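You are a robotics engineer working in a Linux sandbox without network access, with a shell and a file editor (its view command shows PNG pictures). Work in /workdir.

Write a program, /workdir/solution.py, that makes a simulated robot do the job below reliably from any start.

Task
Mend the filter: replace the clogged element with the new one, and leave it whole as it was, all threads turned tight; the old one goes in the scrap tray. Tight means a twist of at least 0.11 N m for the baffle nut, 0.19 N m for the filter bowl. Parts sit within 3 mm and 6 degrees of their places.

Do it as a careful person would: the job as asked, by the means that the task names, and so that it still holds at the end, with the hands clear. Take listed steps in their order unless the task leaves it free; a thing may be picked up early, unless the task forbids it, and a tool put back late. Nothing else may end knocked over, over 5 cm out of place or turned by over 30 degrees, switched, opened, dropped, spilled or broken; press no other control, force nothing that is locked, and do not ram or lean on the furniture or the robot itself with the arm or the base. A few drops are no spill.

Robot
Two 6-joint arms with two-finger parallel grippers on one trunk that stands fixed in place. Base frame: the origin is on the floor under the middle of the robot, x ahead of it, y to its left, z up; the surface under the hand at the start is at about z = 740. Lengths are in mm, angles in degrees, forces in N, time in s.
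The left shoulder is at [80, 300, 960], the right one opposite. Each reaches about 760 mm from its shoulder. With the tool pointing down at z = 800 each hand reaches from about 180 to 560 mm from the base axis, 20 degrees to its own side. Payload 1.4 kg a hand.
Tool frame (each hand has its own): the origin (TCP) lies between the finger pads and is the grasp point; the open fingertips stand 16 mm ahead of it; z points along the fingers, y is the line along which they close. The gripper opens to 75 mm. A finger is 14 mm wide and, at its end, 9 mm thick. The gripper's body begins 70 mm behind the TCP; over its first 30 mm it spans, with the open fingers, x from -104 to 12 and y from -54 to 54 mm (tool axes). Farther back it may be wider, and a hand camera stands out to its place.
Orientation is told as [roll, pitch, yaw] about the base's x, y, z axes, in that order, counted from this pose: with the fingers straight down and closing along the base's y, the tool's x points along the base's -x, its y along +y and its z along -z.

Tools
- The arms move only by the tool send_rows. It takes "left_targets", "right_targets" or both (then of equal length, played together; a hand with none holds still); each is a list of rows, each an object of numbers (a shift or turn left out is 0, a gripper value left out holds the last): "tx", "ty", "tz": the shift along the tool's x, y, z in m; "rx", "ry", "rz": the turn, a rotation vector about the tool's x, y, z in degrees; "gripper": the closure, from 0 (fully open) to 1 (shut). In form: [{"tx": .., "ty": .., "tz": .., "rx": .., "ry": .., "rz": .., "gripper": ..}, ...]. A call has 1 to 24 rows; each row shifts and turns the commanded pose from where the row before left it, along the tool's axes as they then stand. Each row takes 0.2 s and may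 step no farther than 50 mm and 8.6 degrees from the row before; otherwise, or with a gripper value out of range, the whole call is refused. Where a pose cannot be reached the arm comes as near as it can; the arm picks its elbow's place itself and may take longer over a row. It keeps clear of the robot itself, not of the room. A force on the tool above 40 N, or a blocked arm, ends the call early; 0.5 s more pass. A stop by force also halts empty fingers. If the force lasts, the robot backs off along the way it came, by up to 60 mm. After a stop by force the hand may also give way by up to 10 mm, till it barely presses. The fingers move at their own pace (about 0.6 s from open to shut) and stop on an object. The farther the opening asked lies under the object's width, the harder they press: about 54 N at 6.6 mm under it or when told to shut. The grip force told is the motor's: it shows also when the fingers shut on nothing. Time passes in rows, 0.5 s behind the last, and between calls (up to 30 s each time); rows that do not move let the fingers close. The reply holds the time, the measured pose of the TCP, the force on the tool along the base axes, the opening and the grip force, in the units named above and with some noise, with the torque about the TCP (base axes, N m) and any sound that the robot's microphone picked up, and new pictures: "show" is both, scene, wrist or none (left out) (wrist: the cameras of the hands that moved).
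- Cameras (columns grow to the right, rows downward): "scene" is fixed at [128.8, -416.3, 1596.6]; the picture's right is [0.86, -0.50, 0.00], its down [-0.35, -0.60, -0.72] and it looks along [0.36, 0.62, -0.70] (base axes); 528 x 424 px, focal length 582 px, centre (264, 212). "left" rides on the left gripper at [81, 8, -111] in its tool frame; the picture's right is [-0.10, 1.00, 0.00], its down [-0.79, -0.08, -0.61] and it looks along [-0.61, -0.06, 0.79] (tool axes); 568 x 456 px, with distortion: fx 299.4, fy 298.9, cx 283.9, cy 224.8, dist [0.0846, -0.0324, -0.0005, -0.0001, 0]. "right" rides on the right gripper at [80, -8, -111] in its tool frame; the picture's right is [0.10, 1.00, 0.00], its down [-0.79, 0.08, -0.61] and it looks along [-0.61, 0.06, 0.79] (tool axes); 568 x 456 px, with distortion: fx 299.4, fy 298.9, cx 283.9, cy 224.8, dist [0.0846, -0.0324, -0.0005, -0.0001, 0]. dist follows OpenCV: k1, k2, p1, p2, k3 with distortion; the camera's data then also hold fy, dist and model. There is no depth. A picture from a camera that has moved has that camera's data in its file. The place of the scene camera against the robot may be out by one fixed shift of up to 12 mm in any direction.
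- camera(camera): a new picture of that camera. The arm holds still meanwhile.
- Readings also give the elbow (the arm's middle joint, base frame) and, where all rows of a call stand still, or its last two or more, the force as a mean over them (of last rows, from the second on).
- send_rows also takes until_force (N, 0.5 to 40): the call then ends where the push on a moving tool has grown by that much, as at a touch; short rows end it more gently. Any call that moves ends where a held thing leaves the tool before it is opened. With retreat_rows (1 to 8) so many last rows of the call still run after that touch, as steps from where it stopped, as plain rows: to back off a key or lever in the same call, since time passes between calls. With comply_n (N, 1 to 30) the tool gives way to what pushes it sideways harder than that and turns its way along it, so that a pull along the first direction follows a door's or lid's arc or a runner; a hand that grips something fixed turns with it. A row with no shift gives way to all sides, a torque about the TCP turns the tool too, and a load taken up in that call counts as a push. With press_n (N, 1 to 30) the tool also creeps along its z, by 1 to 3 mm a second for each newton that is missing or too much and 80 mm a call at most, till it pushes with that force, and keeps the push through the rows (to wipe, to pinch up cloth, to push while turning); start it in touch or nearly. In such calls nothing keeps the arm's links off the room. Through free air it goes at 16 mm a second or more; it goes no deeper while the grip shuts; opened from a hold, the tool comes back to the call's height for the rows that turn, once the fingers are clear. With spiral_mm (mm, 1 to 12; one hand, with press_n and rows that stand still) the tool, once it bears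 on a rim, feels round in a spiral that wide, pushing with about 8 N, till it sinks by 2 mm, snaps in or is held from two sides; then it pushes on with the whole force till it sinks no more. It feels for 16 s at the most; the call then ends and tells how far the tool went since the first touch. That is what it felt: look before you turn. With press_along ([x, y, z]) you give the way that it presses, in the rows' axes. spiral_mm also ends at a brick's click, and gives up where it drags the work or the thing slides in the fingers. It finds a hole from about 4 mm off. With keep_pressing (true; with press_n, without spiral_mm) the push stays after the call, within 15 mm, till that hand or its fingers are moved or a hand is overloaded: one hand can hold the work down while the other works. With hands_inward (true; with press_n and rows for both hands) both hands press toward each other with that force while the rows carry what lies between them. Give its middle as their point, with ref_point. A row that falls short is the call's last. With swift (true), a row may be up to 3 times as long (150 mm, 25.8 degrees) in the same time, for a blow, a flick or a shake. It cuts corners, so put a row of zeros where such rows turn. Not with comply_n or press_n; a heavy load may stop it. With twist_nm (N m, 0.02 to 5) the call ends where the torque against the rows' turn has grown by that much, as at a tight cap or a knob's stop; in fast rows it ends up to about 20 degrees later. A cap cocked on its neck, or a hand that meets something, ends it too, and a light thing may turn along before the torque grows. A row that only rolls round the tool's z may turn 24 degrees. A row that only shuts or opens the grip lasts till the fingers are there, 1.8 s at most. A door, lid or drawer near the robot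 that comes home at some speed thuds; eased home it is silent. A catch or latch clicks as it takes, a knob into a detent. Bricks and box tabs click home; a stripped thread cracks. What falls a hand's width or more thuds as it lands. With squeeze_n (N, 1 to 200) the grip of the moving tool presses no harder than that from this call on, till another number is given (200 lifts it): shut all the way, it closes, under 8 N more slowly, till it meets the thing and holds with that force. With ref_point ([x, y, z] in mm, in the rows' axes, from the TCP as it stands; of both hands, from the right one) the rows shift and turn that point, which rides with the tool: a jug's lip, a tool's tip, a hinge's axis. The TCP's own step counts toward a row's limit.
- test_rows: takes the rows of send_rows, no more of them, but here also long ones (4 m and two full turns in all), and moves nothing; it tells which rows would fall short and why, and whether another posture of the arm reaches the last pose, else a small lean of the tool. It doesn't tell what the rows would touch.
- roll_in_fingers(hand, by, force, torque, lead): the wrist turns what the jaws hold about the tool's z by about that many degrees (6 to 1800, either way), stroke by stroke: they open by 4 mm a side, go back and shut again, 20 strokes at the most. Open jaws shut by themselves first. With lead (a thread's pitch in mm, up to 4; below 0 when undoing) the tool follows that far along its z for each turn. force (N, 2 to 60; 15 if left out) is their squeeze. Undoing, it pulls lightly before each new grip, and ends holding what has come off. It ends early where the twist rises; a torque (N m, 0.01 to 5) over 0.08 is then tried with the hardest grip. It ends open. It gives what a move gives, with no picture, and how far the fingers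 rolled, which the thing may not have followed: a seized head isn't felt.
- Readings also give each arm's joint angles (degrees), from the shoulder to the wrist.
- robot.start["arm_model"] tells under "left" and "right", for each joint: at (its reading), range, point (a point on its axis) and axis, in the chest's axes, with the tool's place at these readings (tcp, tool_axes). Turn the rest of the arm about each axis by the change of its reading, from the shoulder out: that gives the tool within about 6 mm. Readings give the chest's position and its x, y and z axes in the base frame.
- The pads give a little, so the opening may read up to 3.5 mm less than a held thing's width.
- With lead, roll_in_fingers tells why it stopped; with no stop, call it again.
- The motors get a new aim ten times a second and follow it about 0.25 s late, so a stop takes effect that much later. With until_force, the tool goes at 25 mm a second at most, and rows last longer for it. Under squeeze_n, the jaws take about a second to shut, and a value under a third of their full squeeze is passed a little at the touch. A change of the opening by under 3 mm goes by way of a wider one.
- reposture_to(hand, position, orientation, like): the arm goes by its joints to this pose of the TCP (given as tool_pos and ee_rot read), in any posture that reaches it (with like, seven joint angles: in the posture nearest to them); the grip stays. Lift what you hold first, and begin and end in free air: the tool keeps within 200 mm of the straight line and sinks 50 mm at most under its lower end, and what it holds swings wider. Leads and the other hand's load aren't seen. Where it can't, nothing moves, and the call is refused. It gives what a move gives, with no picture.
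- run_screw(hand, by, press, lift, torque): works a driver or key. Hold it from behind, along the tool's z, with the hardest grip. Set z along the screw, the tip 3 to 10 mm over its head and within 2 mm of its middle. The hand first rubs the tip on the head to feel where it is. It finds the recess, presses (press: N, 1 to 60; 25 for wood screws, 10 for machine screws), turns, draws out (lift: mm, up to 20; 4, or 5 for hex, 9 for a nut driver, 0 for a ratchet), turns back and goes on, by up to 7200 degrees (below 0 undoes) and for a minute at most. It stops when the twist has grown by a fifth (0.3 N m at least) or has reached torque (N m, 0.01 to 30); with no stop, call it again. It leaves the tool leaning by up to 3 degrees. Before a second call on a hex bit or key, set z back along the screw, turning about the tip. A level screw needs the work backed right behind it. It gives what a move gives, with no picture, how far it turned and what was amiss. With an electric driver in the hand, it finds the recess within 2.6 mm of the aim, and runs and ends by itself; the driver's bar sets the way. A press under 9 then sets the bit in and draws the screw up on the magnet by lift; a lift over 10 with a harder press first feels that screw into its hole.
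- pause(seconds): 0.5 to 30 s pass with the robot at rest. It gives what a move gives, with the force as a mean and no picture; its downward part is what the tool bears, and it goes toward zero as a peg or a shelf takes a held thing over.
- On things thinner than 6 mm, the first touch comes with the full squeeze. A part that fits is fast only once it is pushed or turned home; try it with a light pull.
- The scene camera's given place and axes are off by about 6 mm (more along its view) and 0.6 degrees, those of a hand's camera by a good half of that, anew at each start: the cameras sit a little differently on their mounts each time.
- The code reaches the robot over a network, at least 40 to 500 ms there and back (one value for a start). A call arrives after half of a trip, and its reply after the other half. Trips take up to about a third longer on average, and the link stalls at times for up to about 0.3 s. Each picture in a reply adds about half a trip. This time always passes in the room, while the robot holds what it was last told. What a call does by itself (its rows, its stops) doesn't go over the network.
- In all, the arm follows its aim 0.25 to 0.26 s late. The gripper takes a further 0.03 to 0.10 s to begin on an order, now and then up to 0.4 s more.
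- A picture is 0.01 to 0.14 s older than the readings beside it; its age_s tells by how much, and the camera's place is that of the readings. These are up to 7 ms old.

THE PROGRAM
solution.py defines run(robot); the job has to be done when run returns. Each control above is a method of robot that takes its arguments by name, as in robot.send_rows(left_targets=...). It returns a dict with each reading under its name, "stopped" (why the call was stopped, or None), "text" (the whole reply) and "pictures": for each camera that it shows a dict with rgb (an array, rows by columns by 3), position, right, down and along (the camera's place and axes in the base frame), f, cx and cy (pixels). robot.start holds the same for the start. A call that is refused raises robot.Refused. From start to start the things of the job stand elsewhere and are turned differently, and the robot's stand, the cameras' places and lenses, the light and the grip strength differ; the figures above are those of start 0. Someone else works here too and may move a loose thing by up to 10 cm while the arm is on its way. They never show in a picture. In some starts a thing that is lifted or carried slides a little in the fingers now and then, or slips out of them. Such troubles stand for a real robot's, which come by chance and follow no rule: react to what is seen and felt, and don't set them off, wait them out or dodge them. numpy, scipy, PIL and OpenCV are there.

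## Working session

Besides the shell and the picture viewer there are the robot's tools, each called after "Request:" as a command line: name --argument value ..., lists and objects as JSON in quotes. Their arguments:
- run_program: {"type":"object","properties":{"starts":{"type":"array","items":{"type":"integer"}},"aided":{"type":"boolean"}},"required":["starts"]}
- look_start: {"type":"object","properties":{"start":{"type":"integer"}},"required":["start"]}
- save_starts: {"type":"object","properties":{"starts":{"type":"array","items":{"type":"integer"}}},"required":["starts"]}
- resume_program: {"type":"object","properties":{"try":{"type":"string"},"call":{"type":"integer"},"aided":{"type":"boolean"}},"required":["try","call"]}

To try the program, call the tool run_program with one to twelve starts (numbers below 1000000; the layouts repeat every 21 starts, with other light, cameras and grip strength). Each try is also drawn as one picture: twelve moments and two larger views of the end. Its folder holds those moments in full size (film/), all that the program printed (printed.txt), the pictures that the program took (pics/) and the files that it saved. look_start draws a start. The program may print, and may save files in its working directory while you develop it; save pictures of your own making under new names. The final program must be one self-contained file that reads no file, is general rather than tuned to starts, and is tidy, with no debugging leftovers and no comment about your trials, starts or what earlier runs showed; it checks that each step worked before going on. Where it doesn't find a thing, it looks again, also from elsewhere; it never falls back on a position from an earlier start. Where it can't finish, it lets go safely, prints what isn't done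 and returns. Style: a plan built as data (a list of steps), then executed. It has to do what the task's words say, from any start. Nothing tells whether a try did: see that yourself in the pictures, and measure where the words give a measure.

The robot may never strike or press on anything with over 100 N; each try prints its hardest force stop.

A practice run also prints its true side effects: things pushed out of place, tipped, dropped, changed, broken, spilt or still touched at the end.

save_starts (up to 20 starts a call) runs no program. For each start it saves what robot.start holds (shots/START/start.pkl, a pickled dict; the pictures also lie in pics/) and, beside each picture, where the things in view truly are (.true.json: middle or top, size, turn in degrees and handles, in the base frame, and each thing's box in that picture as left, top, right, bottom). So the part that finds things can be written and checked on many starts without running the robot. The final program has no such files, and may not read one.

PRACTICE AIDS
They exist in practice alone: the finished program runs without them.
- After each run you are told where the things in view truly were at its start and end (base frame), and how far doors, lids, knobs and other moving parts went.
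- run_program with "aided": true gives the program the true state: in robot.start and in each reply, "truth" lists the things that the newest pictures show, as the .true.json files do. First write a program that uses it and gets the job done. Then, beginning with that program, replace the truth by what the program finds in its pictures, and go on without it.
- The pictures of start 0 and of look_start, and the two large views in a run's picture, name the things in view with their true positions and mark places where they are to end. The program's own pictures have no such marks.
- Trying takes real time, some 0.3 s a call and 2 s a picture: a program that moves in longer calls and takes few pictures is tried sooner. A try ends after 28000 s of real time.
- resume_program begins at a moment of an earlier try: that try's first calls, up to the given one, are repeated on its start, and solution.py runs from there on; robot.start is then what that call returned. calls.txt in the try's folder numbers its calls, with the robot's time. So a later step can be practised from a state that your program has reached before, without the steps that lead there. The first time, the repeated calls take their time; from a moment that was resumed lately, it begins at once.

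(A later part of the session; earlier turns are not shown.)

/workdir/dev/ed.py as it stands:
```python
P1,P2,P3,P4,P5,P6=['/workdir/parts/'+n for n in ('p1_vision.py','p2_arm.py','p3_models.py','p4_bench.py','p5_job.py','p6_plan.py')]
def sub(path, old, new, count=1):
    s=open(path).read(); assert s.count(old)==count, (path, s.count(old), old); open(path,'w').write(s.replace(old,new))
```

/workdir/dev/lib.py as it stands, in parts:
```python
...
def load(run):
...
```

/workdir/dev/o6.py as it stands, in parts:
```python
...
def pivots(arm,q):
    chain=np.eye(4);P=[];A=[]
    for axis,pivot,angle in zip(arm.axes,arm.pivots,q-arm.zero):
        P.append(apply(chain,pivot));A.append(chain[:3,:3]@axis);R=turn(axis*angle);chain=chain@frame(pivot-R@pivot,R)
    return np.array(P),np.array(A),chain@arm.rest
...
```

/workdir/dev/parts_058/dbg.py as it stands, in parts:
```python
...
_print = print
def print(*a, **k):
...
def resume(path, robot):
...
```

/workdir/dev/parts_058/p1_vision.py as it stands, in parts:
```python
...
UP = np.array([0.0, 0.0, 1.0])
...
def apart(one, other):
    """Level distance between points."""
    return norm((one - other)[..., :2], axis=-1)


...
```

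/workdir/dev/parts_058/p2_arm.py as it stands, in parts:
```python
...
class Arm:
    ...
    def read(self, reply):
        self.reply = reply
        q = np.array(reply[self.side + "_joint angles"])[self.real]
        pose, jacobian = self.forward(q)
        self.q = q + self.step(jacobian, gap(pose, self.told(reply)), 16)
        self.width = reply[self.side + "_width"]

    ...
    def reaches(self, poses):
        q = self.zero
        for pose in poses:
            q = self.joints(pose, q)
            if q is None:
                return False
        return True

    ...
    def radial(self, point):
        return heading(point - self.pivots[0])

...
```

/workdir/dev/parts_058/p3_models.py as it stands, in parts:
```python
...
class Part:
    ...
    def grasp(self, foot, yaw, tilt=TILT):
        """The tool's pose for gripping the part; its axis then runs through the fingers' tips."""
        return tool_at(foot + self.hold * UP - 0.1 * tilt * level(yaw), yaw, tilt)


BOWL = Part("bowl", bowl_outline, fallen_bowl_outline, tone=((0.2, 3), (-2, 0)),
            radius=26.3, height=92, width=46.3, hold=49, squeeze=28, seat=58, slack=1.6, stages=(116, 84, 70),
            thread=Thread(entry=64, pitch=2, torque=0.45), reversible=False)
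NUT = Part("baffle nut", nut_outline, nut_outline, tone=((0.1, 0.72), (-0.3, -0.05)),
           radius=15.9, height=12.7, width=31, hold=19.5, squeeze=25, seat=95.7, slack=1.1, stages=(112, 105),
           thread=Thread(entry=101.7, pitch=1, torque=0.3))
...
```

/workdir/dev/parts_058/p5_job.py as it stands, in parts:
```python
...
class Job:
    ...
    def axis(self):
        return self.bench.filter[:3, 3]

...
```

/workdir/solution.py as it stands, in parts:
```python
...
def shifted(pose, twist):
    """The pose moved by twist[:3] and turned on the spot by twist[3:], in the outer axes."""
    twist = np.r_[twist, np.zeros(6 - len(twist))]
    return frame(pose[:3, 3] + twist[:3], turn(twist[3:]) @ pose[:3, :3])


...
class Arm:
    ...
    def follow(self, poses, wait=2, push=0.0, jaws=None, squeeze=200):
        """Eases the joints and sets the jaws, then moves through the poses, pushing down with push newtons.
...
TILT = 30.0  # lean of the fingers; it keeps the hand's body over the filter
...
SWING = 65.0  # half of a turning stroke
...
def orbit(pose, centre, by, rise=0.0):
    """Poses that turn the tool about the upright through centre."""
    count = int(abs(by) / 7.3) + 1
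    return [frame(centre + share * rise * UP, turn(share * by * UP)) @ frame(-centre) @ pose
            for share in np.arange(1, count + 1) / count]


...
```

Request:
run_program --starts '[198,199,200,201,202,203,204,205,206,207,213,214]' --aided false

```text
start 198: the program ran to its end; ended at 1098 s after 408 calls; force stops 0; side effects: none; picture: runs/058_start198/film.png
truly, at the start (base frame, mm): element middle [369.0, -175.0, 756.0], turned -159.0 degrees; baffle nut middle [437.0, -55.0, 842.0], turned -135.0 degrees; filter bowl middle [437.0, -55.0, 844.0], turned -135.0 degrees; clogged element middle [437.0, -55.0, 820.0], turned -135.0 degrees; scrap tray top [600.0, 65.0, 744.0], turned -135.0 degrees; leaflet middle [714.0, -178.0, 873.0], turned -129.0 degrees; scrap tray middle [600.0, 65.0, 757.0], turned -135.0 degrees
truly, at the end (base frame, mm): element middle [437.0, -56.0, 820.0], turned -145.0 degrees; baffle nut middle [437.0, -55.0, 842.0], turned -158.0 degrees; filter bowl middle [437.0, -55.0, 844.0], turned -108.0 degrees; clogged element middle [603.0, 70.0, 760.0], turned -144.0 degrees; scrap tray top [600.0, 65.0, 744.0], turned -135.0 degrees
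The filter is mended.

start 199: the program ran to its end; ended at 1060 s after 421 calls; force stops 0; side effects: none; picture: runs/058_start199/film.png
truly, at the start (base frame, mm): element middle [509.0, -205.0, 756.0], turned 103.0 degrees; baffle nut middle [437.0, -55.0, 842.0], turned -135.0 degrees; filter bowl middle [437.0, -55.0, 844.0], turned -135.0 degrees; clogged element middle [437.0, -55.0, 820.0], turned -135.0 degrees; scrap tray top [600.0, 65.0, 744.0], turned -135.0 degrees; leaflet middle [646.0, -319.0, 873.0], turned -129.0 degrees; scrap tray middle [600.0, 65.0, 757.0], turned -135.0 degrees
truly, at the end (base frame, mm): element middle [436.0, -55.0, 820.0], turned 83.0 degrees; baffle nut middle [437.0, -55.0, 842.0], turned -156.0 degrees; filter bowl middle [437.0, -55.0, 844.0], turned -112.0 degrees; clogged element middle [597.0, 63.0, 760.0], turned -100.0 degrees; scrap tray top [600.0, 65.0, 744.0], turned -135.0 degrees
The filter is mended.

start 200: the program ran to its end; ended at 990 s after 411 calls; force stops 0; side effects: none; picture: runs/058_start200/film.png
truly, at the start (base frame, mm): element middle [319.0, -92.0, 756.0], turned -153.0 degrees; baffle nut middle [437.0, -55.0, 842.0], turned -135.0 degrees; filter bowl middle [437.0, -55.0, 844.0], turned -135.0 degrees; clogged element middle [437.0, -55.0, 820.0], turned -135.0 degrees; scrap tray top [600.0, 65.0, 744.0], turned -135.0 degrees; scrap tray middle [600.0, 65.0, 757.0], turned -135.0 degrees; leaflet middle [639.0, -252.0, 873.0], turned -155.0 degrees
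truly, at the end (base frame, mm): element middle [437.0, -55.0, 820.0], turned -94.0 degrees; baffle nut middle [437.0, -55.0, 842.0], turned -161.0 degrees; filter bowl middle [437.0, -55.0, 844.0], turned -112.0 degrees; clogged element middle [598.0, 63.0, 760.0], turned -99.0 degrees; scrap tray top [600.0, 65.0, 744.0], turned -135.0 degrees
The filter is mended.

start 201: the program ran to its end; ended at 1073 s after 415 calls; force stops 0; side effects: none; picture: runs/058_start201/film.png
truly, at the start (base frame, mm): element middle [337.0, -112.0, 756.0], turned -57.0 degrees; baffle nut middle [437.0, -55.0, 842.0], turned -135.0 degrees; filter bowl middle [437.0, -55.0, 844.0], turned -135.0 degrees; clogged element middle [437.0, -55.0, 820.0], turned -135.0 degrees; scrap tray top [600.0, 65.0, 744.0], turned -135.0 degrees; leaflet middle [574.0, -286.0, 873.0], turned -120.0 degrees; scrap tray middle [600.0, 65.0, 757.0], turned -135.0 degrees
truly, at the end (base frame, mm): element middle [437.0, -56.0, 820.0], turned -2.0 degrees; baffle nut middle [437.0, -55.0, 842.0], turned -162.0 degrees; filter bowl middle [437.0, -55.0, 844.0], turned -109.0 degrees; clogged element middle [600.0, 61.0, 760.0], turned -101.0 degrees; scrap tray top [600.0, 65.0, 744.0], turned -135.0 degrees; leaflet middle [574.0, -286.0, 873.0], turned -120.0 degrees
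The filter is mended.

start 202: the program ran to its end; ended at 1071 s after 411 calls; force stops 0; side effects: none; picture: runs/058_start202/film.png
truly, at the start (base frame, mm): element middle [451.0, -237.0, 756.0], turned 166.0 degrees; baffle nut middle [498.0, 20.0, 842.0], turned -90.0 degrees; filter bowl middle [498.0, 20.0, 844.0], turned -90.0 degrees; scrap tray top [528.0, 220.0, 744.0], turned -90.0 degrees; scrap tray middle [528.0, 220.0, 757.0], turned -90.0 degrees; feed cylinder middle [498.0, -633.0, 754.0], turned -90.0 degrees; light sensor middle [652.0, -590.0, 761.0], turned -90.0 degrees
truly, at the end (base frame, mm): element middle [498.0, 19.0, 820.0], turned 168.0 degrees; baffle nut middle [498.0, 20.0, 842.0], turned -124.0 degrees; filter bowl middle [498.0, 20.0, 844.0], turned -60.0 degrees; clogged element middle [530.0, 226.0, 760.0], turned -97.0 degrees; scrap tray top [528.0, 220.0, 744.0], turned -90.0 degrees; scrap tray middle [528.0, 220.0, 757.0], turned -90.0 degrees
The filter is mended.

start 203: the program ran to its end; ended at 1039 s after 451 calls; force stops 0; side effects: filter bowl is still touched; picture: runs/058_start203/film.png
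truly, at the start (base frame, mm): baffle nut middle [498.0, 20.0, 842.0], turned -90.0 degrees; filter bowl middle [498.0, 20.0, 844.0], turned -90.0 degrees; clogged element middle [498.0, 20.0, 820.0], turned -90.0 degrees; scrap tray top [528.0, 220.0, 744.0], turned -90.0 degrees; scrap tray middle [528.0, 220.0, 757.0], turned -90.0 degrees; light sensor middle [652.0, -590.0, 761.0], turned -90.0 degrees
truly, at the end (base frame, mm): element middle [498.0, 20.0, 820.0], turned 24.0 degrees; baffle nut middle [498.0, 20.0, 842.0], turned -118.0 degrees; filter bowl middle [498.0, 20.0, 850.0], turned -176.0 degrees; scrap tray middle [528.0, 220.0, 757.0], turned -90.0 degrees; leaflet middle [767.0, 35.0, 873.0], turned -94.0 degrees
Trouble at 'unscrew the bowl': the bowl stays on the filter.
Trouble at 'unscrew the bowl': the left arm stopped: stopped in row 11 (left hand): the held thing left the tool; the commanded pose is now the measured one.
Trouble at 'screw the bowl on': a pose is out of the right arm's reach.
Trouble at 'screw the bowl on': a pose is out of the right arm's reach.
Trouble at 'screw the bowl on': a pose is out of the right arm's reach.
Trouble at 'screw the bowl on': a pose is out of the right arm's reach.
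Trouble at 'screw the bowl on': a pose is out of the right arm's reach.
Trouble at 'screw the bowl on': a pose is out of the right arm's reach.
Trouble at 'screw the bowl on': a pose is out of the right arm's reach.
Trouble at 'screw the bowl on': a pose is out of the right arm's reach.
Trouble at 'let go safely': a pose is out of the right arm's reach.
Trouble at 'let go safely': a pose is out of the right arm's reach.
Trouble at 'let go safely': a pose is out of the right arm's reach.
Trouble at 'let go safely': a pose is out of the right arm's reach.
Trouble at 'let go safely': a pose is out of the right arm's reach.
Trouble at 'let go safely': a pose is out of the right arm's reach.
Trouble at 'let go safely': a pose is out of the right arm's reach.
Trouble at 'let go safely': a pose is out of the right arm's reach.
Not done: screw the bowl on; take the hands away.

start 204: the program ran to its end; ended at 1132 s after 452 calls; force stops 0; side effects: none; picture: runs/058_start204/film.png
truly, at the start (base frame, mm): element middle [321.0, -110.0, 756.0], turned -51.0 degrees; baffle nut middle [437.0, -55.0, 842.0], turned -135.0 degrees; filter bowl middle [437.0, -55.0, 844.0], turned -135.0 degrees; clogged element middle [437.0, -55.0, 820.0], turned -135.0 degrees; scrap tray top [600.0, 65.0, 744.0], turned -135.0 degrees; leaflet middle [676.0, -250.0, 873.0], turned -145.0 degrees; scrap tray middle [600.0, 65.0, 757.0], turned -135.0 degrees
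truly, at the end (base frame, mm): element middle [436.0, -55.0, 820.0], turned -10.0 degrees; baffle nut middle [437.0, -55.0, 842.0], turned 175.0 degrees; filter bowl middle [437.0, -55.0, 844.0], turned -110.0 degrees; clogged element middle [604.0, 56.0, 760.0], turned -101.0 degrees; scrap tray top [600.0, 65.0, 744.0], turned -135.0 degrees
Trouble at 'screw the bowl on': the left arm stopped: stopped in row 10 (left hand): the held thing left the tool; the commanded pose is now the measured one.
The filter is mended.

start 205: the program ran to its end; ended at 1115 s after 418 calls; force stops 0; side effects: none; picture: runs/058_start205/film.png
truly, at the start (base frame, mm): element middle [509.0, -100.0, 756.0], turned 113.0 degrees; baffle nut middle [437.0, -55.0, 842.0], turned -135.0 degrees; filter bowl middle [437.0, -55.0, 844.0], turned -135.0 degrees; scrap tray top [600.0, 65.0, 744.0], turned -135.0 degrees; leaflet middle [669.0, -290.0, 873.0], turned -138.0 degrees; scrap tray middle [600.0, 65.0, 757.0], turned -135.0 degrees; light sensor middle [115.0, -595.0, 761.0], turned -135.0 degrees
truly, at the end (base frame, mm): element middle [437.0, -56.0, 820.0], turned 37.0 degrees; baffle nut middle [437.0, -55.0, 842.0], turned -157.0 degrees; filter bowl middle [437.0, -55.0, 844.0], turned -109.0 degrees; clogged element middle [602.0, 58.0, 760.0], turned -101.0 degrees; scrap tray top [600.0, 65.0, 744.0], turned -135.0 degrees; light sensor middle [115.0, -595.0, 761.0], turned -135.0 degrees; feed cylinder middle [-24.0, -517.0, 754.0], turned -135.0 degrees
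The filter is mended.

start 206: the program ran to its end; ended at 981 s after 416 calls; force stops 0; side effects: none; picture: runs/058_start206/film.png
truly, at the start (base frame, mm): element middle [401.0, 47.0, 756.0], turned -3.0 degrees; baffle nut middle [498.0, 70.0, 842.0], turned -90.0 degrees; filter bowl middle [498.0, 70.0, 844.0], turned -90.0 degrees; clogged element middle [498.0, 70.0, 820.0], turned -90.0 degrees; scrap tray top [528.0, 270.0, 744.0], turned -90.0 degrees; scrap tray middle [528.0, 270.0, 757.0], turned -90.0 degrees; feed cylinder middle [498.0, -583.0, 754.0], turned -90.0 degrees; light sensor middle [652.0, -540.0, 761.0], turned -90.0 degrees; light sensor middle [652.0, -605.0, 761.0], turned -90.0 degrees; leaflet middle [777.0, 83.0, 873.0], turned -87.0 degrees
truly, at the end (base frame, mm): element middle [498.0, 70.0, 820.0], turned 14.0 degrees; baffle nut middle [498.0, 70.0, 842.0], turned -119.0 degrees; filter bowl middle [498.0, 70.0, 844.0], turned -59.0 degrees; clogged element middle [530.0, 262.0, 760.0], turned -22.0 degrees; scrap tray top [528.0, 270.0, 744.0], turned -90.0 degrees; scrap tray middle [528.0, 270.0, 757.0], turned -90.0 degrees; feed cylinder middle [498.0, -583.0, 754.0], turned -90.0 degrees
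The filter is mended.

start 207: the program ran to its end; ended at 1029 s after 434 calls; force stops 0; side effects: none; picture: runs/058_start207/film.png
truly, at the start (base frame, mm): element middle [470.0, -116.0, 756.0], turned 8.0 degrees; baffle nut middle [437.0, -55.0, 842.0], turned -135.0 degrees; filter bowl middle [437.0, -55.0, 844.0], turned -135.0 degrees; clogged element middle [437.0, -55.0, 820.0], turned -135.0 degrees; scrap tray top [600.0, 65.0, 744.0], turned -135.0 degrees; leaflet middle [563.0, -318.0, 873.0], turned -134.0 degrees; scrap tray middle [600.0, 65.0, 757.0], turned -135.0 degrees; light sensor middle [115.0, -595.0, 761.0], turned -135.0 degrees
truly, at the end (base frame, mm): element middle [436.0, -55.0, 820.0], turned 83.0 degrees; baffle nut middle [437.0, -55.0, 842.0], turned -155.0 degrees; filter bowl middle [437.0, -55.0, 844.0], turned -108.0 degrees; clogged element middle [603.0, 62.0, 760.0], turned -110.0 degrees; scrap tray top [600.0, 65.0, 744.0], turned -135.0 degrees; light sensor middle [115.0, -595.0, 761.0], turned -135.0 degrees; leaflet middle [563.0, -318.0, 873.0], turned -134.0 degrees; feed cylinder middle [-24.0, -517.0, 754.0], turned -135.0 degrees; light sensor middle [69.0, -641.0, 761.0], turned -135.0 degrees; pusher middle [-6.0, -626.0, 752.0], turned -135.0 degrees
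The filter is mended.

start 213: the program ran to its end; ended at 1089 s after 400 calls; force stops 0; side effects: none; picture: runs/058_start213/film.png
truly, at the start (base frame, mm): element middle [283.0, -1.0, 756.0], turned -79.0 degrees; baffle nut middle [437.0, -55.0, 842.0], turned -135.0 degrees; filter bowl middle [437.0, -55.0, 844.0], turned -135.0 degrees; scrap tray top [600.0, 65.0, 744.0], turned -135.0 degrees; leaflet middle [600.0, -344.0, 873.0], turned -143.0 degrees; scrap tray middle [600.0, 65.0, 757.0], turned -135.0 degrees
truly, at the end (base frame, mm): element middle [437.0, -55.0, 820.0], turned -53.0 degrees; baffle nut middle [437.0, -55.0, 842.0], turned -161.0 degrees; filter bowl middle [437.0, -55.0, 844.0], turned -114.0 degrees; clogged element middle [598.0, 61.0, 760.0], turned -99.0 degrees; scrap tray top [600.0, 65.0, 744.0], turned -135.0 degrees; leaflet middle [600.0, -344.0, 873.0], turned -143.0 degrees
The filter is mended.

start 214: the program ran to its end; ended at 1089 s after 419 calls; force stops 0; side effects: none; picture: runs/058_start214/film.png
truly, at the start (base frame, mm): element middle [571.0, 8.0, 756.0], turned 30.0 degrees; baffle nut middle [498.0, 120.0, 842.0], turned -90.0 degrees; filter bowl middle [498.0, 120.0, 844.0], turned -90.0 degrees; clogged element middle [498.0, 120.0, 820.0], turned -90.0 degrees; scrap tray top [528.0, 320.0, 744.0], turned -90.0 degrees; scrap tray middle [528.0, 320.0, 757.0], turned -90.0 degrees; feed cylinder middle [498.0, -533.0, 754.0], turned -90.0 degrees; light sensor middle [652.0, -555.0, 761.0], turned -90.0 degrees; pusher middle [588.0, -597.0, 752.0], turned -90.0 degrees
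truly, at the end (base frame, mm): element middle [497.0, 120.0, 820.0], turned 89.0 degrees; baffle nut middle [498.0, 120.0, 842.0], turned -117.0 degrees; filter bowl middle [498.0, 120.0, 844.0], turned -62.0 degrees; clogged element middle [529.0, 323.0, 760.0], turned -111.0 degrees; scrap tray top [528.0, 320.0, 744.0], turned -90.0 degrees; scrap tray middle [528.0, 320.0, 757.0], turned -90.0 degrees; feed cylinder middle [498.0, -533.0, 754.0], turned -90.0 degrees
Trouble at 'fit the new element': the new element has been moved.
The filter is mended.
```

```bash
cd /workdir; tail -62 runs/058_start203/calls.txt | tr '\n' ';'; echo; ls runs/058_start203/pics | tail -12; f=$(ls runs/058_start203/pics/*.json | grep -v true | tail -14); for x in $f; do python3 -c "
import json,sys;d=json.load(open('$x'));print('$x'[-16:],[round(v) for v in d['position']],[round(v,2) for v in d['along']],[round(v,2) for v in d['right']])"; done
```

```text
390 979.1 s send_rows;391 979.3 s camera;392 981.9 s send_rows;393 982.2 s camera;394 983.5 s send_rows;395 983.7 s camera;396 985.1 s send_rows;397 985.2 s camera;398 987.0 s send_rows;399 987.1 s camera;400 988.5 s send_rows;401 988.6 s camera;402 989.1 s camera;403 990.9 s send_rows;404 991.0 s camera;405 994.7 s send_rows;406 996.1 s send_rows;407 997.8 s pause;408 998.6 s reposture_to;409 998.8 s camera;410 1000.6 s pause;411 1001.5 s reposture_to;412 1001.6 s camera;413 1003.4 s pause;414 1004.3 s reposture_to;415 1004.4 s camera;416 1006.3 s pause;417 1007.2 s reposture_to;418 1007.3 s camera;419 1009.2 s pause;420 1010.0 s reposture_to;421 1010.2 s camera;422 1012.1 s pause;423 1012.9 s reposture_to;424 1013.0 s camera;425 1015.0 s pause;426 1015.8 s reposture_to;427 1015.9 s camera;428 1017.8 s pause;429 1018.7 s reposture_to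;430 1018.8 s camera;431 1020.7 s pause;432 1021.5 s reposture_to;433 1021.7 s camera;434 1023.5 s pause;435 1024.4 s reposture_to;436 1024.5 s camera;437 1026.3 s pause;438 1027.2 s reposture_to;439 1027.3 s camera;440 1029.2 s pause;441 1030.0 s reposture_to;442 1030.2 s camera;443 1032.1 s pause;444 1032.9 s reposture_to;445 1033.1 s camera;446 1035.0 s pause;447 1035.8 s reposture_to;448 1036.1 s camera;449 1038.0 s pause;450 1038.8 s reposture_to;451 1039.0 s camera;
489_right.json
489_right.png
492_right.json
492_right.png
495_right.json
495_right.png
498_right.json
498_right.png
501_right.json
501_right.png
504_right.json
504_right.png
s/465_right.json [385, 77, 918] [0.83, -0.38, -0.42] [0.41, 0.91, -0.03]
s/468_right.json [385, 77, 918] [0.83, -0.38, -0.42] [0.41, 0.91, -0.03]
s/471_right.json [385, 77, 918] [0.83, -0.38, -0.42] [0.41, 0.91, -0.03]
s/474_right.json [385, 77, 918] [0.83, -0.38, -0.42] [0.41, 0.91, -0.03]
s/477_right.json [385, 77, 918] [0.83, -0.38, -0.42] [0.41, 0.91, -0.03]
s/480_right.json [385, 77, 918] [0.83, -0.38, -0.42] [0.41, 0.91, -0.03]
s/483_right.json [385, 77, 918] [0.83, -0.38, -0.42] [0.41, 0.91, -0.03]
s/486_right.json [385, 77, 918] [0.83, -0.38, -0.42] [0.41, 0.91, -0.03]
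s/489_right.json [385, 77, 918] [0.83, -0.38, -0.42] [0.41, 0.91, -0.03]
s/492_right.json [385, 77, 918] [0.83, -0.38, -0.42] [0.41, 0.91, -0.03]
s/495_right.json [385, 77, 918] [0.83, -0.38, -0.42] [0.41, 0.91, -0.03]
s/498_right.json [385, 77, 918] [0.83, -0.38, -0.42] [0.41, 0.91, -0.03]
s/501_right.json [385, 77, 918] [0.83, -0.38, -0.42] [0.41, 0.91, -0.03]
s/504_right.json [385, 77, 918] [0.82, -0.38, -0.42] [0.41, 0.91, -0.03]
```

View /workdir/runs/058_start203/film.png

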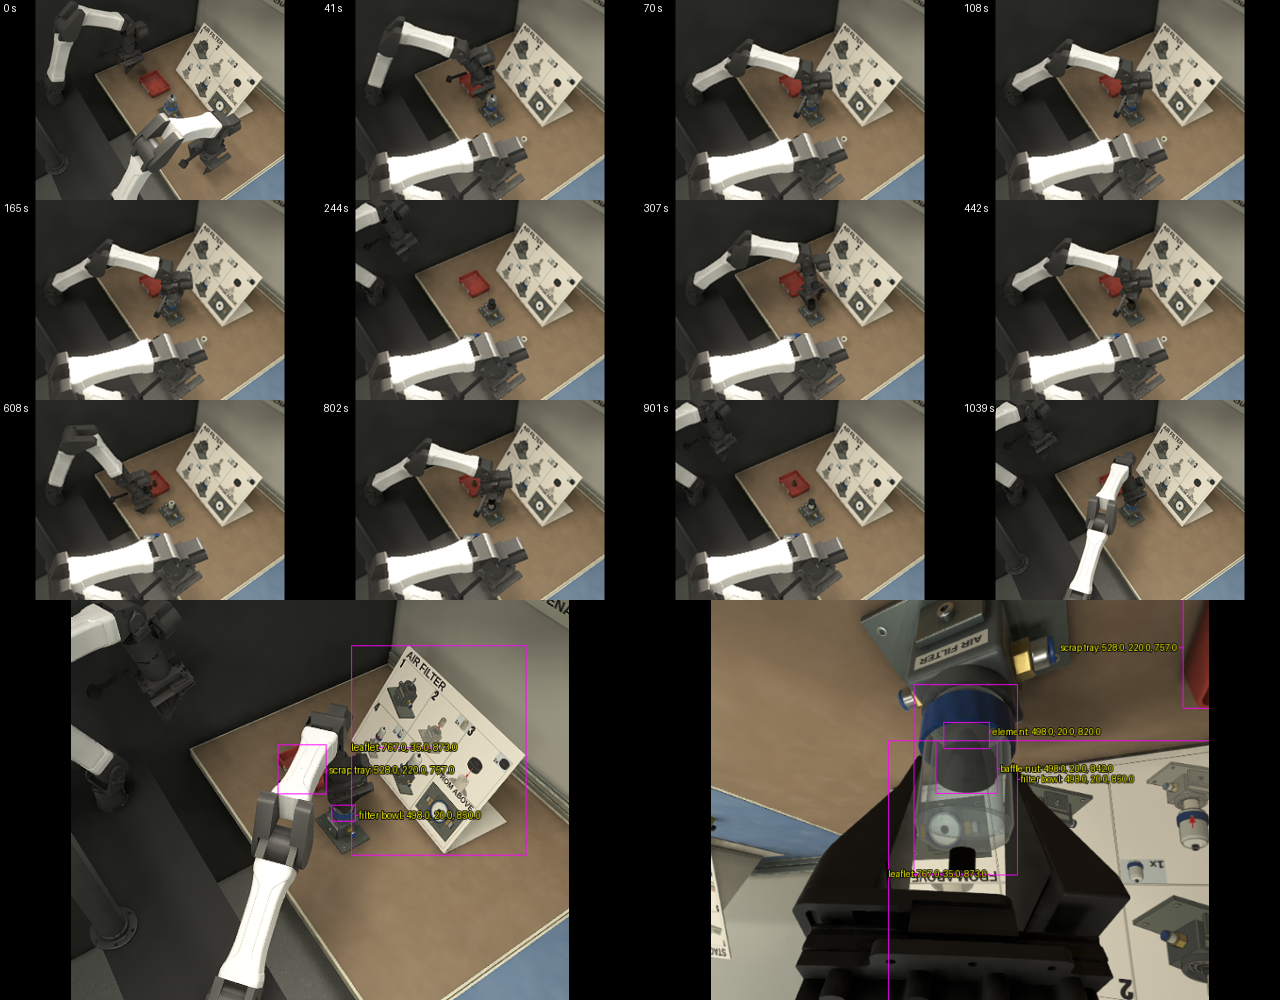

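```bash
cd /workdir; cat > dev/rch.py <<'E'
exec(open('/workdir/dev/lib.py').read())
seen={}
for p in sorted(glob.glob('/workdir/runs/0[45]*/cp_6_fetch.pkl'))[-30:]+sorted(glob.glob('/workdir/runs/054*/cp_0_choose_worker.pkl')):
    try: j=resume(p.split('runs/')[1],None)
    except Exception as e: continue
    key=tuple((j.axis[:2]/25).round().astype(int)*25)
    if seen.setdefault(key,0)>=5: continue
    seen[key]+=1
    txt=f"{p.split('/')[-2]} {j.axis[:2].round()}"
    for arm in j.arms:
        r=arm.radial(j.axis); txt+=f' | {arm.side} d{apart(j.axis,arm.pivots[0]):.0f}'
        for part in (BOWL,NUT):
            for s in (-65,65):
                lo,hi=-40,120
                while hi-lo>3:
                    m=(lo+hi)/2
                    if arm.reaches([part.grasp(j.axis+(part.thread.entry+m)*UP,r+s*k) for k in (.5,1)]): lo=m
                    else: hi=m
                txt+=f' {lo:4.0f}'
    _print(txt,flush=True)
E
timeout 60 python3 dev/rch.py
```

```text
042_start132 [434. -74.] | left d529  112  102  105   92 | right d437  118  118  118  118
042_start133 [502.  72.] | left d497  102  108   95  100 | right d578  -40  -40  -40  -40
042_start134 [430. -70.] | left d523  105   90   95   80 | right d436  118  118  118  118
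042_start135 [439. -57.] | left d520   72   90   62   82 | right d450  118  118  118  118
042_start136 [437. -54.] | left d517   90  112   82  105 | right d450  118  118  118  118
042_start137 [436. -56.] | left d518   92  100   82   90 | right d449  118  118  118  118
042_start138 [440. -55.] | left d520   75   68   68   60 | right d453  118  118  118  115
042_start139 [500.  18.] | left d523   65   60   55   50 | right d543   35   22   28   15
042_start140 [499.  14.] | left d524   80   78   72   68 | right d540   18   12   10    5
046_start112 [501.  72.] | left d497  102  110   95  102 | right d577  -40  -40  -40  -40
046_start117 [441. -55.] | left d521   72   68   65   60 | right d453  118  118  118  118
046_start151 [500. 117.] | left d477  118  118  118  118 | right d606  -40  -40  -40  -40
046_start153 [429. -62.] | left d517  115  100  108   92 | right d439  118  118  118  118
046_start154 [501.  73.] | left d496  105  110   98  102 | right d578  -40  -40  -40  -40
046_start155 [429. -69.] | left d522  105   90   95   82 | right d435  118  118  118  118
046_start156 [437. -57.] | left d519   75   90   68   82 | right d449  118  118  118  118
046_start157 [437. -54.] | left d517   92  112   85  105 | right d450  118  118  118  118
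046_start159 [441. -58.] | left d523   70   62   62   55 | right d452  118  118  118  115
046_start160 [501.  19.] | left d523   68   60   60   52 | right d544   38   28   28   20
046_start161 [499.  14.] | left d524   80   78   72   68 | right d540   18   20   10   12
048_start0 [502. 118.] | left d478  118  118  118  118 | right d608  -40  -40  -40  -40
048_start13 [500.  19.] | left d522   68   60   60   52 | right d543   35   30   25   22
048_start7 [502.  73.] | left d497  102  110   95  102 | right d578  -40  -40  -40  -40
050_start164 [499.  66.] | left d498  112  102  102   95 | right d571  -40  -40  -40  -40
050_start168 [503. 118.] | left d479  118  118  118  118 | right d609  -40  -40  -40  -40
050_start171 [439. -58.] | left d521   78   92   70   82 | right d449  118  118  118  118
054_start0 [502. 118.] | left d478  118  118  110  110 | right d608  -40  -40  -40  -40
054_start15 [429. -63.] | left d518   65   55   58   48 | right d439  118  118  118  118
054_start2 [503. 116.] | left d480  105  112   98  105 | right d607  -40  -40  -40  -40
054_start6 [429. -63.] | left d518   78  102   70   92 | right d439  118  118  118  118
```

```bash
cd /workdir && cmp solution.py dev/final_058.py && echo same && grep -n "def can_fit" -A32 parts/p5_job.py && grep -n "def standing_grasps" -A45 parts/p5_job.py && grep -n "def is_free" -A40 parts/p5_job.py
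```

```text
same
196:    def can_fit(self, arm, part, tilt):
197-        """Whether the arm can bring the part down onto the filter, and swing it round if it has a thread."""
198-        radial = arm.radial(self.axis)
199-        down = [part.grasp(self.axis + z * UP, radial, tilt) for z in (130, part.seat)]
200-        return arm.reaches(down) and (not part.thread or all(
201-            arm.reaches(orbit(down[-1], self.axis, sense * (SWING + 3))) for sense in (-1, 1)))
202-
203-    # ---- taking and setting down
204-
205-    def confirm_grip(self, arm, part):
206-        if not part.width - 5 < arm.width < 2 * part.radius + 5:
207-            self.lost = part
208-            raise Trouble(f"the fingers missed the {part.name}")
209-
210-    def close_on(self, arm, part, pose):
211-        arm.jaws(0, part.squeeze)
212-        self.confirm_grip(arm, part)
213-        arm.take_up(part, pose)
214-
215-    def standing_grasps(self, part, spot):
216-        """Ways to grip a standing part; the dear ones only serve to bring it to a better place."""
217-        options = []
218-        cheap, dear = {TILT: 0, 20: 7, 38: 12}, (48, 0, -12, -25)
219-        for arm, tilt in product(self.arms, (*cheap, *dear)):
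220-            if tilt in dear or self.can_fit(arm, part, tilt) and (not part.thread or self.can_fit(arm, part, TILT)):
221-                options += [(cheap.get(tilt, 60) + 0.05 * abs(swing) + 6 * (arm is not self.worker), arm,
222-                             part.grasp(spot, arm.radial(spot) + swing, tilt)) for swing in range(-90, 91, 15)]
223-        return options
224-
225-    def lying_grasps(self, part, pose):
226-        """Ways to grip a lying part; the cheap ones leave the wrist room to raise its top."""
227-        options = []
228-        for arm, side, tilt, share in product(self.arms, (1, -1), range(-35, 46, 10), (0.4, 0.5, 0.65)):
215:    def standing_grasps(self, part, spot):
216-        """Ways to grip a standing part; the dear ones only serve to bring it to a better place."""
217-        options = []
218-        cheap, dear = {TILT: 0, 20: 7, 38: 12}, (48, 0, -12, -25)
219-        for arm, tilt in product(self.arms, (*cheap, *dear)):
220-            if tilt in dear or self.can_fit(arm, part, tilt) and (not part.thread or self.can_fit(arm, part, TILT)):
221-                options += [(cheap.get(tilt, 60) + 0.05 * abs(swing) + 6 * (arm is not self.worker), arm,
222-                             part.grasp(spot, arm.radial(spot) + swing, tilt)) for swing in range(-90, 91, 15)]
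223-        return options
224-
225-    def lying_grasps(self, part, pose):
226-        """Ways to grip a lying part; the cheap ones leave the wrist room to raise its top."""
227-        options = []
228-        for arm, side, tilt, share in product(self.arms, (1, -1), range(-35, 46, 10), (0.4, 0.5, 0.65)):
229-            point, yaw = apply(pose, share * part.height * UP), heading(side * pose[:3, 2])
230-            strain = min(abs(tilt + 90 * top - EASY_TILT) for top in ((1, -1) if part.reversible else (side,)))
231-            options.append((3 * strain + 0.1 * abs(wrapped(yaw - arm.radial(point))) + 25 * (share != 0.5), arm,
232-                            tool_at(point, yaw, tilt) @ frame(-7 * UP)))
233-        return options
234-
235-    def choose_grasp(self, part, pose):
236-        """The arm, its pose and its opening; in a tight place the fingers open less and pass closer to things.
237-
238-        A grasp like one that has failed comes last.
239-        """
240-        options = self.standing_grasps(part, pose[:3, 3]) if is_upright(pose) else self.lying_grasps(part, pose)
241-        options = [(cost + 300 * sum(norm(gap(grasp, failed)) < 25 for failed in self.tried), arm, grasp)
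242-                   for cost, arm, grasp in options]
243-        for opening, closer in ((part.opening, 0), (part.width + 16, 0), (part.width + 14, 6)):
244-            choice = self.best_pose(part, options, opening - 2 * closer)
245-            if choice:
246-                return *choice, opening
247-        raise Trouble(f"no hand can get at the {part.name}")
248-
249-    def pick_up(self, part, pose):
250-        """Lifts a part from the table, correcting the way down by what the camera sees."""
251-        arm, grasp, opening = self.choose_grasp(part, pose)
252-        self.travel(arm, hover(grasp, LOOK), jaws=opening)
253-        arm.sync()
254-        for lift in (part.height - part.hold + 30, 0, None):
255-            fit = resting(arm.look(), part, pose)
256-            if fit is not None:
257-                grasp, pose = fit.pose @ inv(pose) @ grasp, fit.pose
258-            elif lift is not None:
259-                raise Trouble(f"the {part.name} has been moved")
260-            if lift is None:
394:    def is_free(self, arm):
395-        """Pulls lightly at the gripped part, and more where in doubt; one that is off its thread comes along."""
396-        before = arm.pose
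397-        for lift, fast, free in ((8, -np.inf, 5.5), (16, 4, 7.5), (24, 8, 8)):
398-            arm.follow([shifted(before, (lift - 4) * UP), shifted(before, lift * UP)])
399-            rise = arm.pose[2, 3] - before[2, 3]
400-            note_text(f"rise {rise:.1f}")
401-            if rise > free:
402-                return True
403-            if rise < fast:
404-                break
405-        arm.follow([before], wait=1)
406-        return False
407-
408-    def unscrew(self, part, height):
409-        arm, thread = self.worker, part.thread
410-        rise = thread.pitch * 2 * SWING / 360
411-        for stroke in range(int(1.6 * (thread.entry - part.seat) / rise)):
412-            grasp = self.regrip(part, height, -SWING)
413-            if stroke % 4 == 0:
414-                self.recentre(grasp)
415-            arm.follow(orbit(grasp, self.axis, 2 * SWING, rise), wait=1, jaws=0, squeeze=part.squeeze)
416-            self.confirm_grip(arm, part)
417-            height = min(height + rise, thread.entry)
418-            if height > thread.entry - 1.5:
419-                arm.take_up(part, frame(self.axis + height * UP))
420-                if self.is_free(arm):
421-                    return
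422-        raise Trouble(f"the {part.name} doesn't come off")
423-
424-    def lift_off(self, arm):
425-        """Draws a part that is free up the filter's axis, and swings the hand back once it is seen to follow."""
426-        part = arm.load
427-        self.bench.mark(part, fitted=False)
428-        if arm.grips_well and apart(arm.foot, self.axis) < 10:
429-            clear = max(arm.foot[2] - TABLE, part.seat + 23)
430-            for pose in (arm.holding_at(self.axis + clear * UP, yaw_of(arm.pose)),
431-                         arm.holding_at(self.axis + 128 * UP, arm.radial(self.axis))):
432-                arm.move(pose, speed=8)
433-                with suppress(Trouble):
434-                    self.locate(arm)
```

```bash
cd /workdir && grep -n "def reaches" -A22 parts/*.py | head -60; grep -n "def follow" -A32 parts/*.py | head -70; grep -n "is_free\|can_fit" parts/*.py; grep -n "def recover" -A50 parts/p5_job.py; grep -n "def start_thread" -A45 parts/p5_job.py; ls -t dev/*.py | head -8
```

```text
parts/p2_arm.py:130:    def reaches(self, poses):
parts/p2_arm.py-131-        q = self.zero
parts/p2_arm.py-132-        for pose in poses:
parts/p2_arm.py-133-            q = self.joints(pose, q)
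parts/p2_arm.py-134-            if q is None:
parts/p2_arm.py-135-                return False
parts/p2_arm.py-136-        return True
parts/p2_arm.py-137-
parts/p2_arm.py-138-    def keeps_clear(self, poses):
parts/p2_arm.py-139-        """Asks the robot whether the arm gets through the poses without meeting the robot itself."""
parts/p2_arm.py-140-        aim, q, rows = self.aim, self.zero, []
parts/p2_arm.py-141-        for pose in poses:
parts/p2_arm.py-142-            q = self.joints(pose, q)
parts/p2_arm.py-143-            if q is None:
parts/p2_arm.py-144-                return False
parts/p2_arm.py-145-            rows.append(row(aim, gap(aim, self.forward(q)[0])))
parts/p2_arm.py-146-            aim = self.forward(q)[0]
parts/p2_arm.py-147-        text = self.robot.test_rows(**{self.side + "_targets": rows})["text"]
parts/p2_arm.py-148-        note_text(text)
parts/p2_arm.py-149-        return "would meet" not in text
parts/p2_arm.py-150-
parts/p2_arm.py-151-    def radial(self, point):
parts/p2_arm.py-152-        return heading(point - self.pivots[0])
parts/p2_arm.py:194:    def follow(self, poses, wait=2, push=0.0, jaws=None, squeeze=200):
parts/p2_arm.py-195-        """Eases the joints and sets the jaws, then moves through the poses, pushing down with push newtons.
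parts/p2_arm.py-196-
parts/p2_arm.py-197-        Each joint's aim leads it by its friction.
parts/p2_arm.py-198-        """
parts/p2_arm.py-199-        path, skipped = [self.q], 0
parts/p2_arm.py-200-        for pose in poses:
parts/p2_arm.py-201-            q = self.joints(pose, path[-1])
parts/p2_arm.py-202-            if q is None:
parts/p2_arm.py-203-                skipped += 1
parts/p2_arm.py-204-            else:
parts/p2_arm.py-205-                path, skipped = path + list(np.linspace(path[-1], q, skipped + 2)[1:]), 0
parts/p2_arm.py-206-        if skipped:
parts/p2_arm.py-207-            raise Trouble(f"a pose is out of the {self.side} arm's reach")
parts/p2_arm.py-208-        rows = [] if jaws is None else self.rows_to(self.q) + [{"gripper": 1 - jaws / 75}]
parts/p2_arm.py-209-        sense, run = np.zeros(6), np.zeros(6)
parts/p2_arm.py-210-        for before, q in zip(path, path[1:]):
parts/p2_arm.py-211-            step = q - before
parts/p2_arm.py-212-            run = np.where(run * step > 0, run + step, step)
parts/p2_arm.py-213-            sense = np.where(np.abs(run) > self.FINE, np.sign(run), 0.5 * sense)
parts/p2_arm.py-214-            rows += self.rows_to(q + sense * self.BAND + self.lean(q, -push * UP))
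parts/p2_arm.py-215-        self.call(rows, wait, **({} if jaws is None else {"squeeze_n": squeeze}))
parts/p2_arm.py-216-
parts/p2_arm.py-217-    def move(self, *goals, speed=25.0, **options):
parts/p2_arm.py-218-        """Moves along straight lines from goal to goal; speed is the length of a row."""
parts/p2_arm.py-219-        poses = [self.pose]
parts/p2_arm.py-220-        for goal in goals:
parts/p2_arm.py-221-            start, twist = poses[-1], gap(poses[-1], goal)
parts/p2_arm.py-222-            count = int(max(norm(twist[:3]) / speed, norm(twist[3:]) / 7.3)) + 1
parts/p2_arm.py-223-            poses += [shifted(start, twist * (i + 1) / count) for i in range(count)]
parts/p2_arm.py-224-        self.follow(poses[1:], **options)
parts/p2_arm.py-225-
parts/p2_arm.py-226-    def trim(self, point, goal, within=0.35, tries=5):
parts/p5_job.py:191:        able = [arm for arm in self.arms if self.can_fit(arm, BOWL, TILT) and self.can_fit(arm, NUT, TILT)]
parts/p5_job.py:196:    def can_fit(self, arm, part, tilt):
parts/p5_job.py:220:            if tilt in dear or self.can_fit(arm, part, tilt) and (not part.thread or self.can_fit(arm, part, TILT)):
parts/p5_job.py:394:    def is_free(self, arm):
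parts/p5_job.py:420:                if self.is_free(arm):
parts/p5_job.py:506:        return not self.is_free(arm)
parts/p5_job.py:595:                if self.is_free(arm):
581:    def recover(self):
582-        """Frees the hand at work, keeping hold of what is loose and letting go of what is fast."""
583-        arm = self.active
584-        if arm is None:
585-            return
586-        arm.read(self.robot.pause(seconds=1))
587-        arm.sync()
588-        part = arm.load
589-        if part and arm.width < part.width - 7:
590-            self.lost, arm.load = part, None
591-            self.bench.spots[part] = np.r_[arm.pose[:2, 3], TABLE]
592-        elif part:
593-            arm.look()
594-            if apart(arm.foot, self.axis) < 10 and arm.foot[2] < TABLE + 122:
595-                if self.is_free(arm):
596-                    self.lift_off(arm)
597-                else:
598-                    self.bench.mark(part, fitted=True)
599-                    arm.load = None
600-        if arm.load is None:
601-            arm.jaws(min(max(arm.width + 25, 55), 75))
602-            if apart(arm.pose[:3, 3], self.axis) < 25:
603-                arm.move(tool_at(arm.pose[:3, 3], arm.radial(self.axis), TILT))
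604-
605-    def trace(self):
606-        """Finds where a part went that is not in the fingers: back onto the filter, or onto the table."""
607-        part, bench, arm = self.lost, self.bench, self.worker
608-        if part is None:
609-            return
610-        self.travel(arm, hover(self.grasp_on_filter(arm, part, part.seat), 75), jaws=75)
611-        bench.mark(part, fitted=self.on_filter(self.locate(arm, 30), part, part.seat + 3) is not None)
612-        if part in bench.fitted:
613-            self.misfit = part
614-            bench.spots.pop(part, None)
615-        else:
616-            self.find(part)
617-        self.lost = None
618-
619-    def finish(self):
620-        """Stands down what a hand still holds, and takes the hand away."""
621-        self.empty_hands()
622-        if self.active:
623-            self.rest(self.active)
502:    def start_thread(self, arm, yaw):
503-        """Turns the seated part under a light push; tells whether its thread has taken."""
504-        start = arm.holding_at(self.axis + arm.load.thread.entry * UP, yaw)
505-        arm.follow(orbit(start, self.axis, arm.radial(self.axis) - SWING - yaw), push=2.0)
506-        return not self.is_free(arm)
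507-
508-    def put_on(self, part):
509-        """Lowers the held part onto the filter till it rests there, centred, or its thread has taken."""
510-        arm = self.holder(part)
511-        if arm is None:
512-            return
513-        if part.thread:
514-            self.worker = arm
515-        radial = arm.radial(self.axis)
516-        yaw = radial + (10 if part.thread else np.clip(wrapped(heading(self.bench.filter[:3, 0]) - radial), -25, 25))
517-        self.travel(arm, hover(arm.holding_at(self.axis + 70 * UP, yaw), 80))
518-        arm.sync()
519-        self.foot_of(arm, 30, firm=False)
520-        arm.move(arm.holding_at(self.axis + 132 * UP, yaw), speed=12, wait=0)
521-        for stages in [part.stages] + [part.stages[-1:]] * 3:
522-            for height in stages:
523-                self.centre_at(arm, height, yaw, 1.4 if height == stages[-1] else 2.5)
524-            if self.feel_in(arm, yaw) and (not part.thread or self.start_thread(arm, yaw)):
525-                self.bench.mark(part, fitted=True)
526-                return
527-            above = self.axis + (stages[-1] + 6) * UP
528-            arm.move(*[arm.holding_at(above, to) for to in (yaw_of(arm.pose), yaw)], speed=5)
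529-        raise Trouble(f"the {part.name} doesn't go into its place")
530-
531-    def run_down(self, part):
532-        """Turns the part down, with a grip so light that it slips before the thread could strip."""
533-        arm, thread = self.worker, part.thread
534-        drop = thread.pitch * 2 * SWING / 360
535-        height = thread.entry - drop / 2 if arm.load else self.reach_for(part)
536-        for stroke in range(int((height - part.seat) / drop - 0.6)):
537-            grasp = self.regrip(part, height, SWING)
538-            if stroke % 4 == 0:
539-                self.recentre(grasp)
540-            arm.follow(orbit(grasp, self.axis, -2 * SWING, -drop), jaws=0, squeeze=10)
541-            self.confirm_grip(arm, part)
542-            height -= drop
543-            if arm.twist > 0.15:
544-                return
545-
546-    def tighten(self, part):
547-        """Turns on in short steps till the thread resists with the full torque."""
dev/rch.py
dev/final_058.py
dev/e18.py
dev/v.py
dev/up.py
dev/laydown.py
dev/e17.py
dev/e16.py
```

```bash
cd /workdir && cat dev/rch.py; cat > dev/e19.py <<'EOF'
exec(open('dev/ed.py').read())
sub(P5, '''        """Whether the arm can bring the part down onto the filter, and swing it round if it has a thread."""
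        radial = arm.radial(self.axis)
        down = [part.grasp(self.axis + z * UP, radial, tilt) for z in (130, part.seat)]
        return arm.reaches(down) and (not part.thread or all(
            arm.reaches(orbit(down[-1], self.axis, sense * (SWING + 3))) for sense in (-1, 1)))
''', '''        """Whether the arm can bring the part down onto the filter, and swing and pull it if it has a thread."""
        radial = arm.radial(self.axis)
        down = [part.grasp(self.axis + z * UP, radial, tilt) for z in (130, part.seat)]
        if not part.thread:
            return arm.reaches(down)
        pulled = part.grasp(self.axis + (part.thread.entry + 30) * UP, radial, tilt)
        return arm.reaches(down) and all(arm.reaches(orbit(pose, self.axis, sense * (SWING + 3)))
                                         for pose, sense in product((down[-1], pulled), (-1, 1)))
''')
sub(P5, '''            arm.follow([shifted(before, (lift - 4) * UP), shifted(before, lift * UP)])
''', '''            pull = [shifted(before, (lift - 4) * UP), shifted(before, lift * UP)]
            if not arm.reaches(pull):
                break
            arm.follow(pull)
''')
sub(P5, '''        cheap, dear = {TILT: 0, 20: 7, 38: 12}, (48, 0, -12, -25)
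''', '''        cheap, dear, change = {TILT: 0, 20: 7, 38: 12}, (48, 0, -12, -25), 25 if part.thread else 6
''')
sub(P5, "6 * (arm is not self.worker), arm,", "change * (arm is not self.worker), arm,")
EOF
python3 dev/e19.py && python3 dev/final.py && diff dev/final_058.py solution.py
```

```text
exec(open('/workdir/dev/lib.py').read())
seen={}
for p in sorted(glob.glob('/workdir/runs/0[45]*/cp_6_fetch.pkl'))[-30:]+sorted(glob.glob('/workdir/runs/054*/cp_0_choose_worker.pkl')):
    try: j=resume(p.split('runs/')[1],None)
    except Exception as e: continue
    key=tuple((j.axis[:2]/25).round().astype(int)*25)
    if seen.setdefault(key,0)>=5: continue
    seen[key]+=1
    txt=f"{p.split('/')[-2]} {j.axis[:2].round()}"
    for arm in j.arms:
        r=arm.radial(j.axis); txt+=f' | {arm.side} d{apart(j.axis,arm.pivots[0]):.0f}'
        for part in (BOWL,NUT):
            for s in (-65,65):
                lo,hi=-40,120
                while hi-lo>3:
                    m=(lo+hi)/2
                    if arm.reaches([part.grasp(j.axis+(part.thread.entry+m)*UP,r+s*k) for k in (.5,1)]): lo=m
                    else: hi=m
                txt+=f' {lo:4.0f}'
    _print(txt,flush=True)
unused: []
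undefined: []
long lines: [] total 1733
1259c1259
<         """Whether the arm can bring the part down onto the filter, and swing it round if it has a thread."""
---
>         """Whether the arm can bring the part down onto the filter, and swing and pull it if it has a thread."""
1262,1263c1262,1266
<         return arm.reaches(down) and (not part.thread or all(
<             arm.reaches(orbit(down[-1], self.axis, sense * (SWING + 3))) for sense in (-1, 1)))
---
>         if not part.thread:
>             return arm.reaches(down)
>         pulled = part.grasp(self.axis + (part.thread.entry + 30) * UP, radial, tilt)
>         return arm.reaches(down) and all(arm.reaches(orbit(pose, self.axis, sense * (SWING + 3)))
>                                          for pose, sense in product((down[-1], pulled), (-1, 1)))
1280c1283
<         cheap, dear = {TILT: 0, 20: 7, 38: 12}, (48, 0, -12, -25)
---
>         cheap, dear, change = {TILT: 0, 20: 7, 38: 12}, (48, 0, -12, -25), 25 if part.thread else 6
1283c1286
<                 options += [(cheap.get(tilt, 60) + 0.05 * abs(swing) + 6 * (arm is not self.worker), arm,
---
>                 options += [(cheap.get(tilt, 60) + 0.05 * abs(swing) + change * (arm is not self.worker), arm,
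1460c1463,1466
<             arm.follow([shifted(before, (lift - 4) * UP), shifted(before, lift * UP)])
---
>             pull = [shifted(before, (lift - 4) * UP), shifted(before, lift * UP)]
>             if not arm.reaches(pull):
>                 break
>             arm.follow(pull)
```

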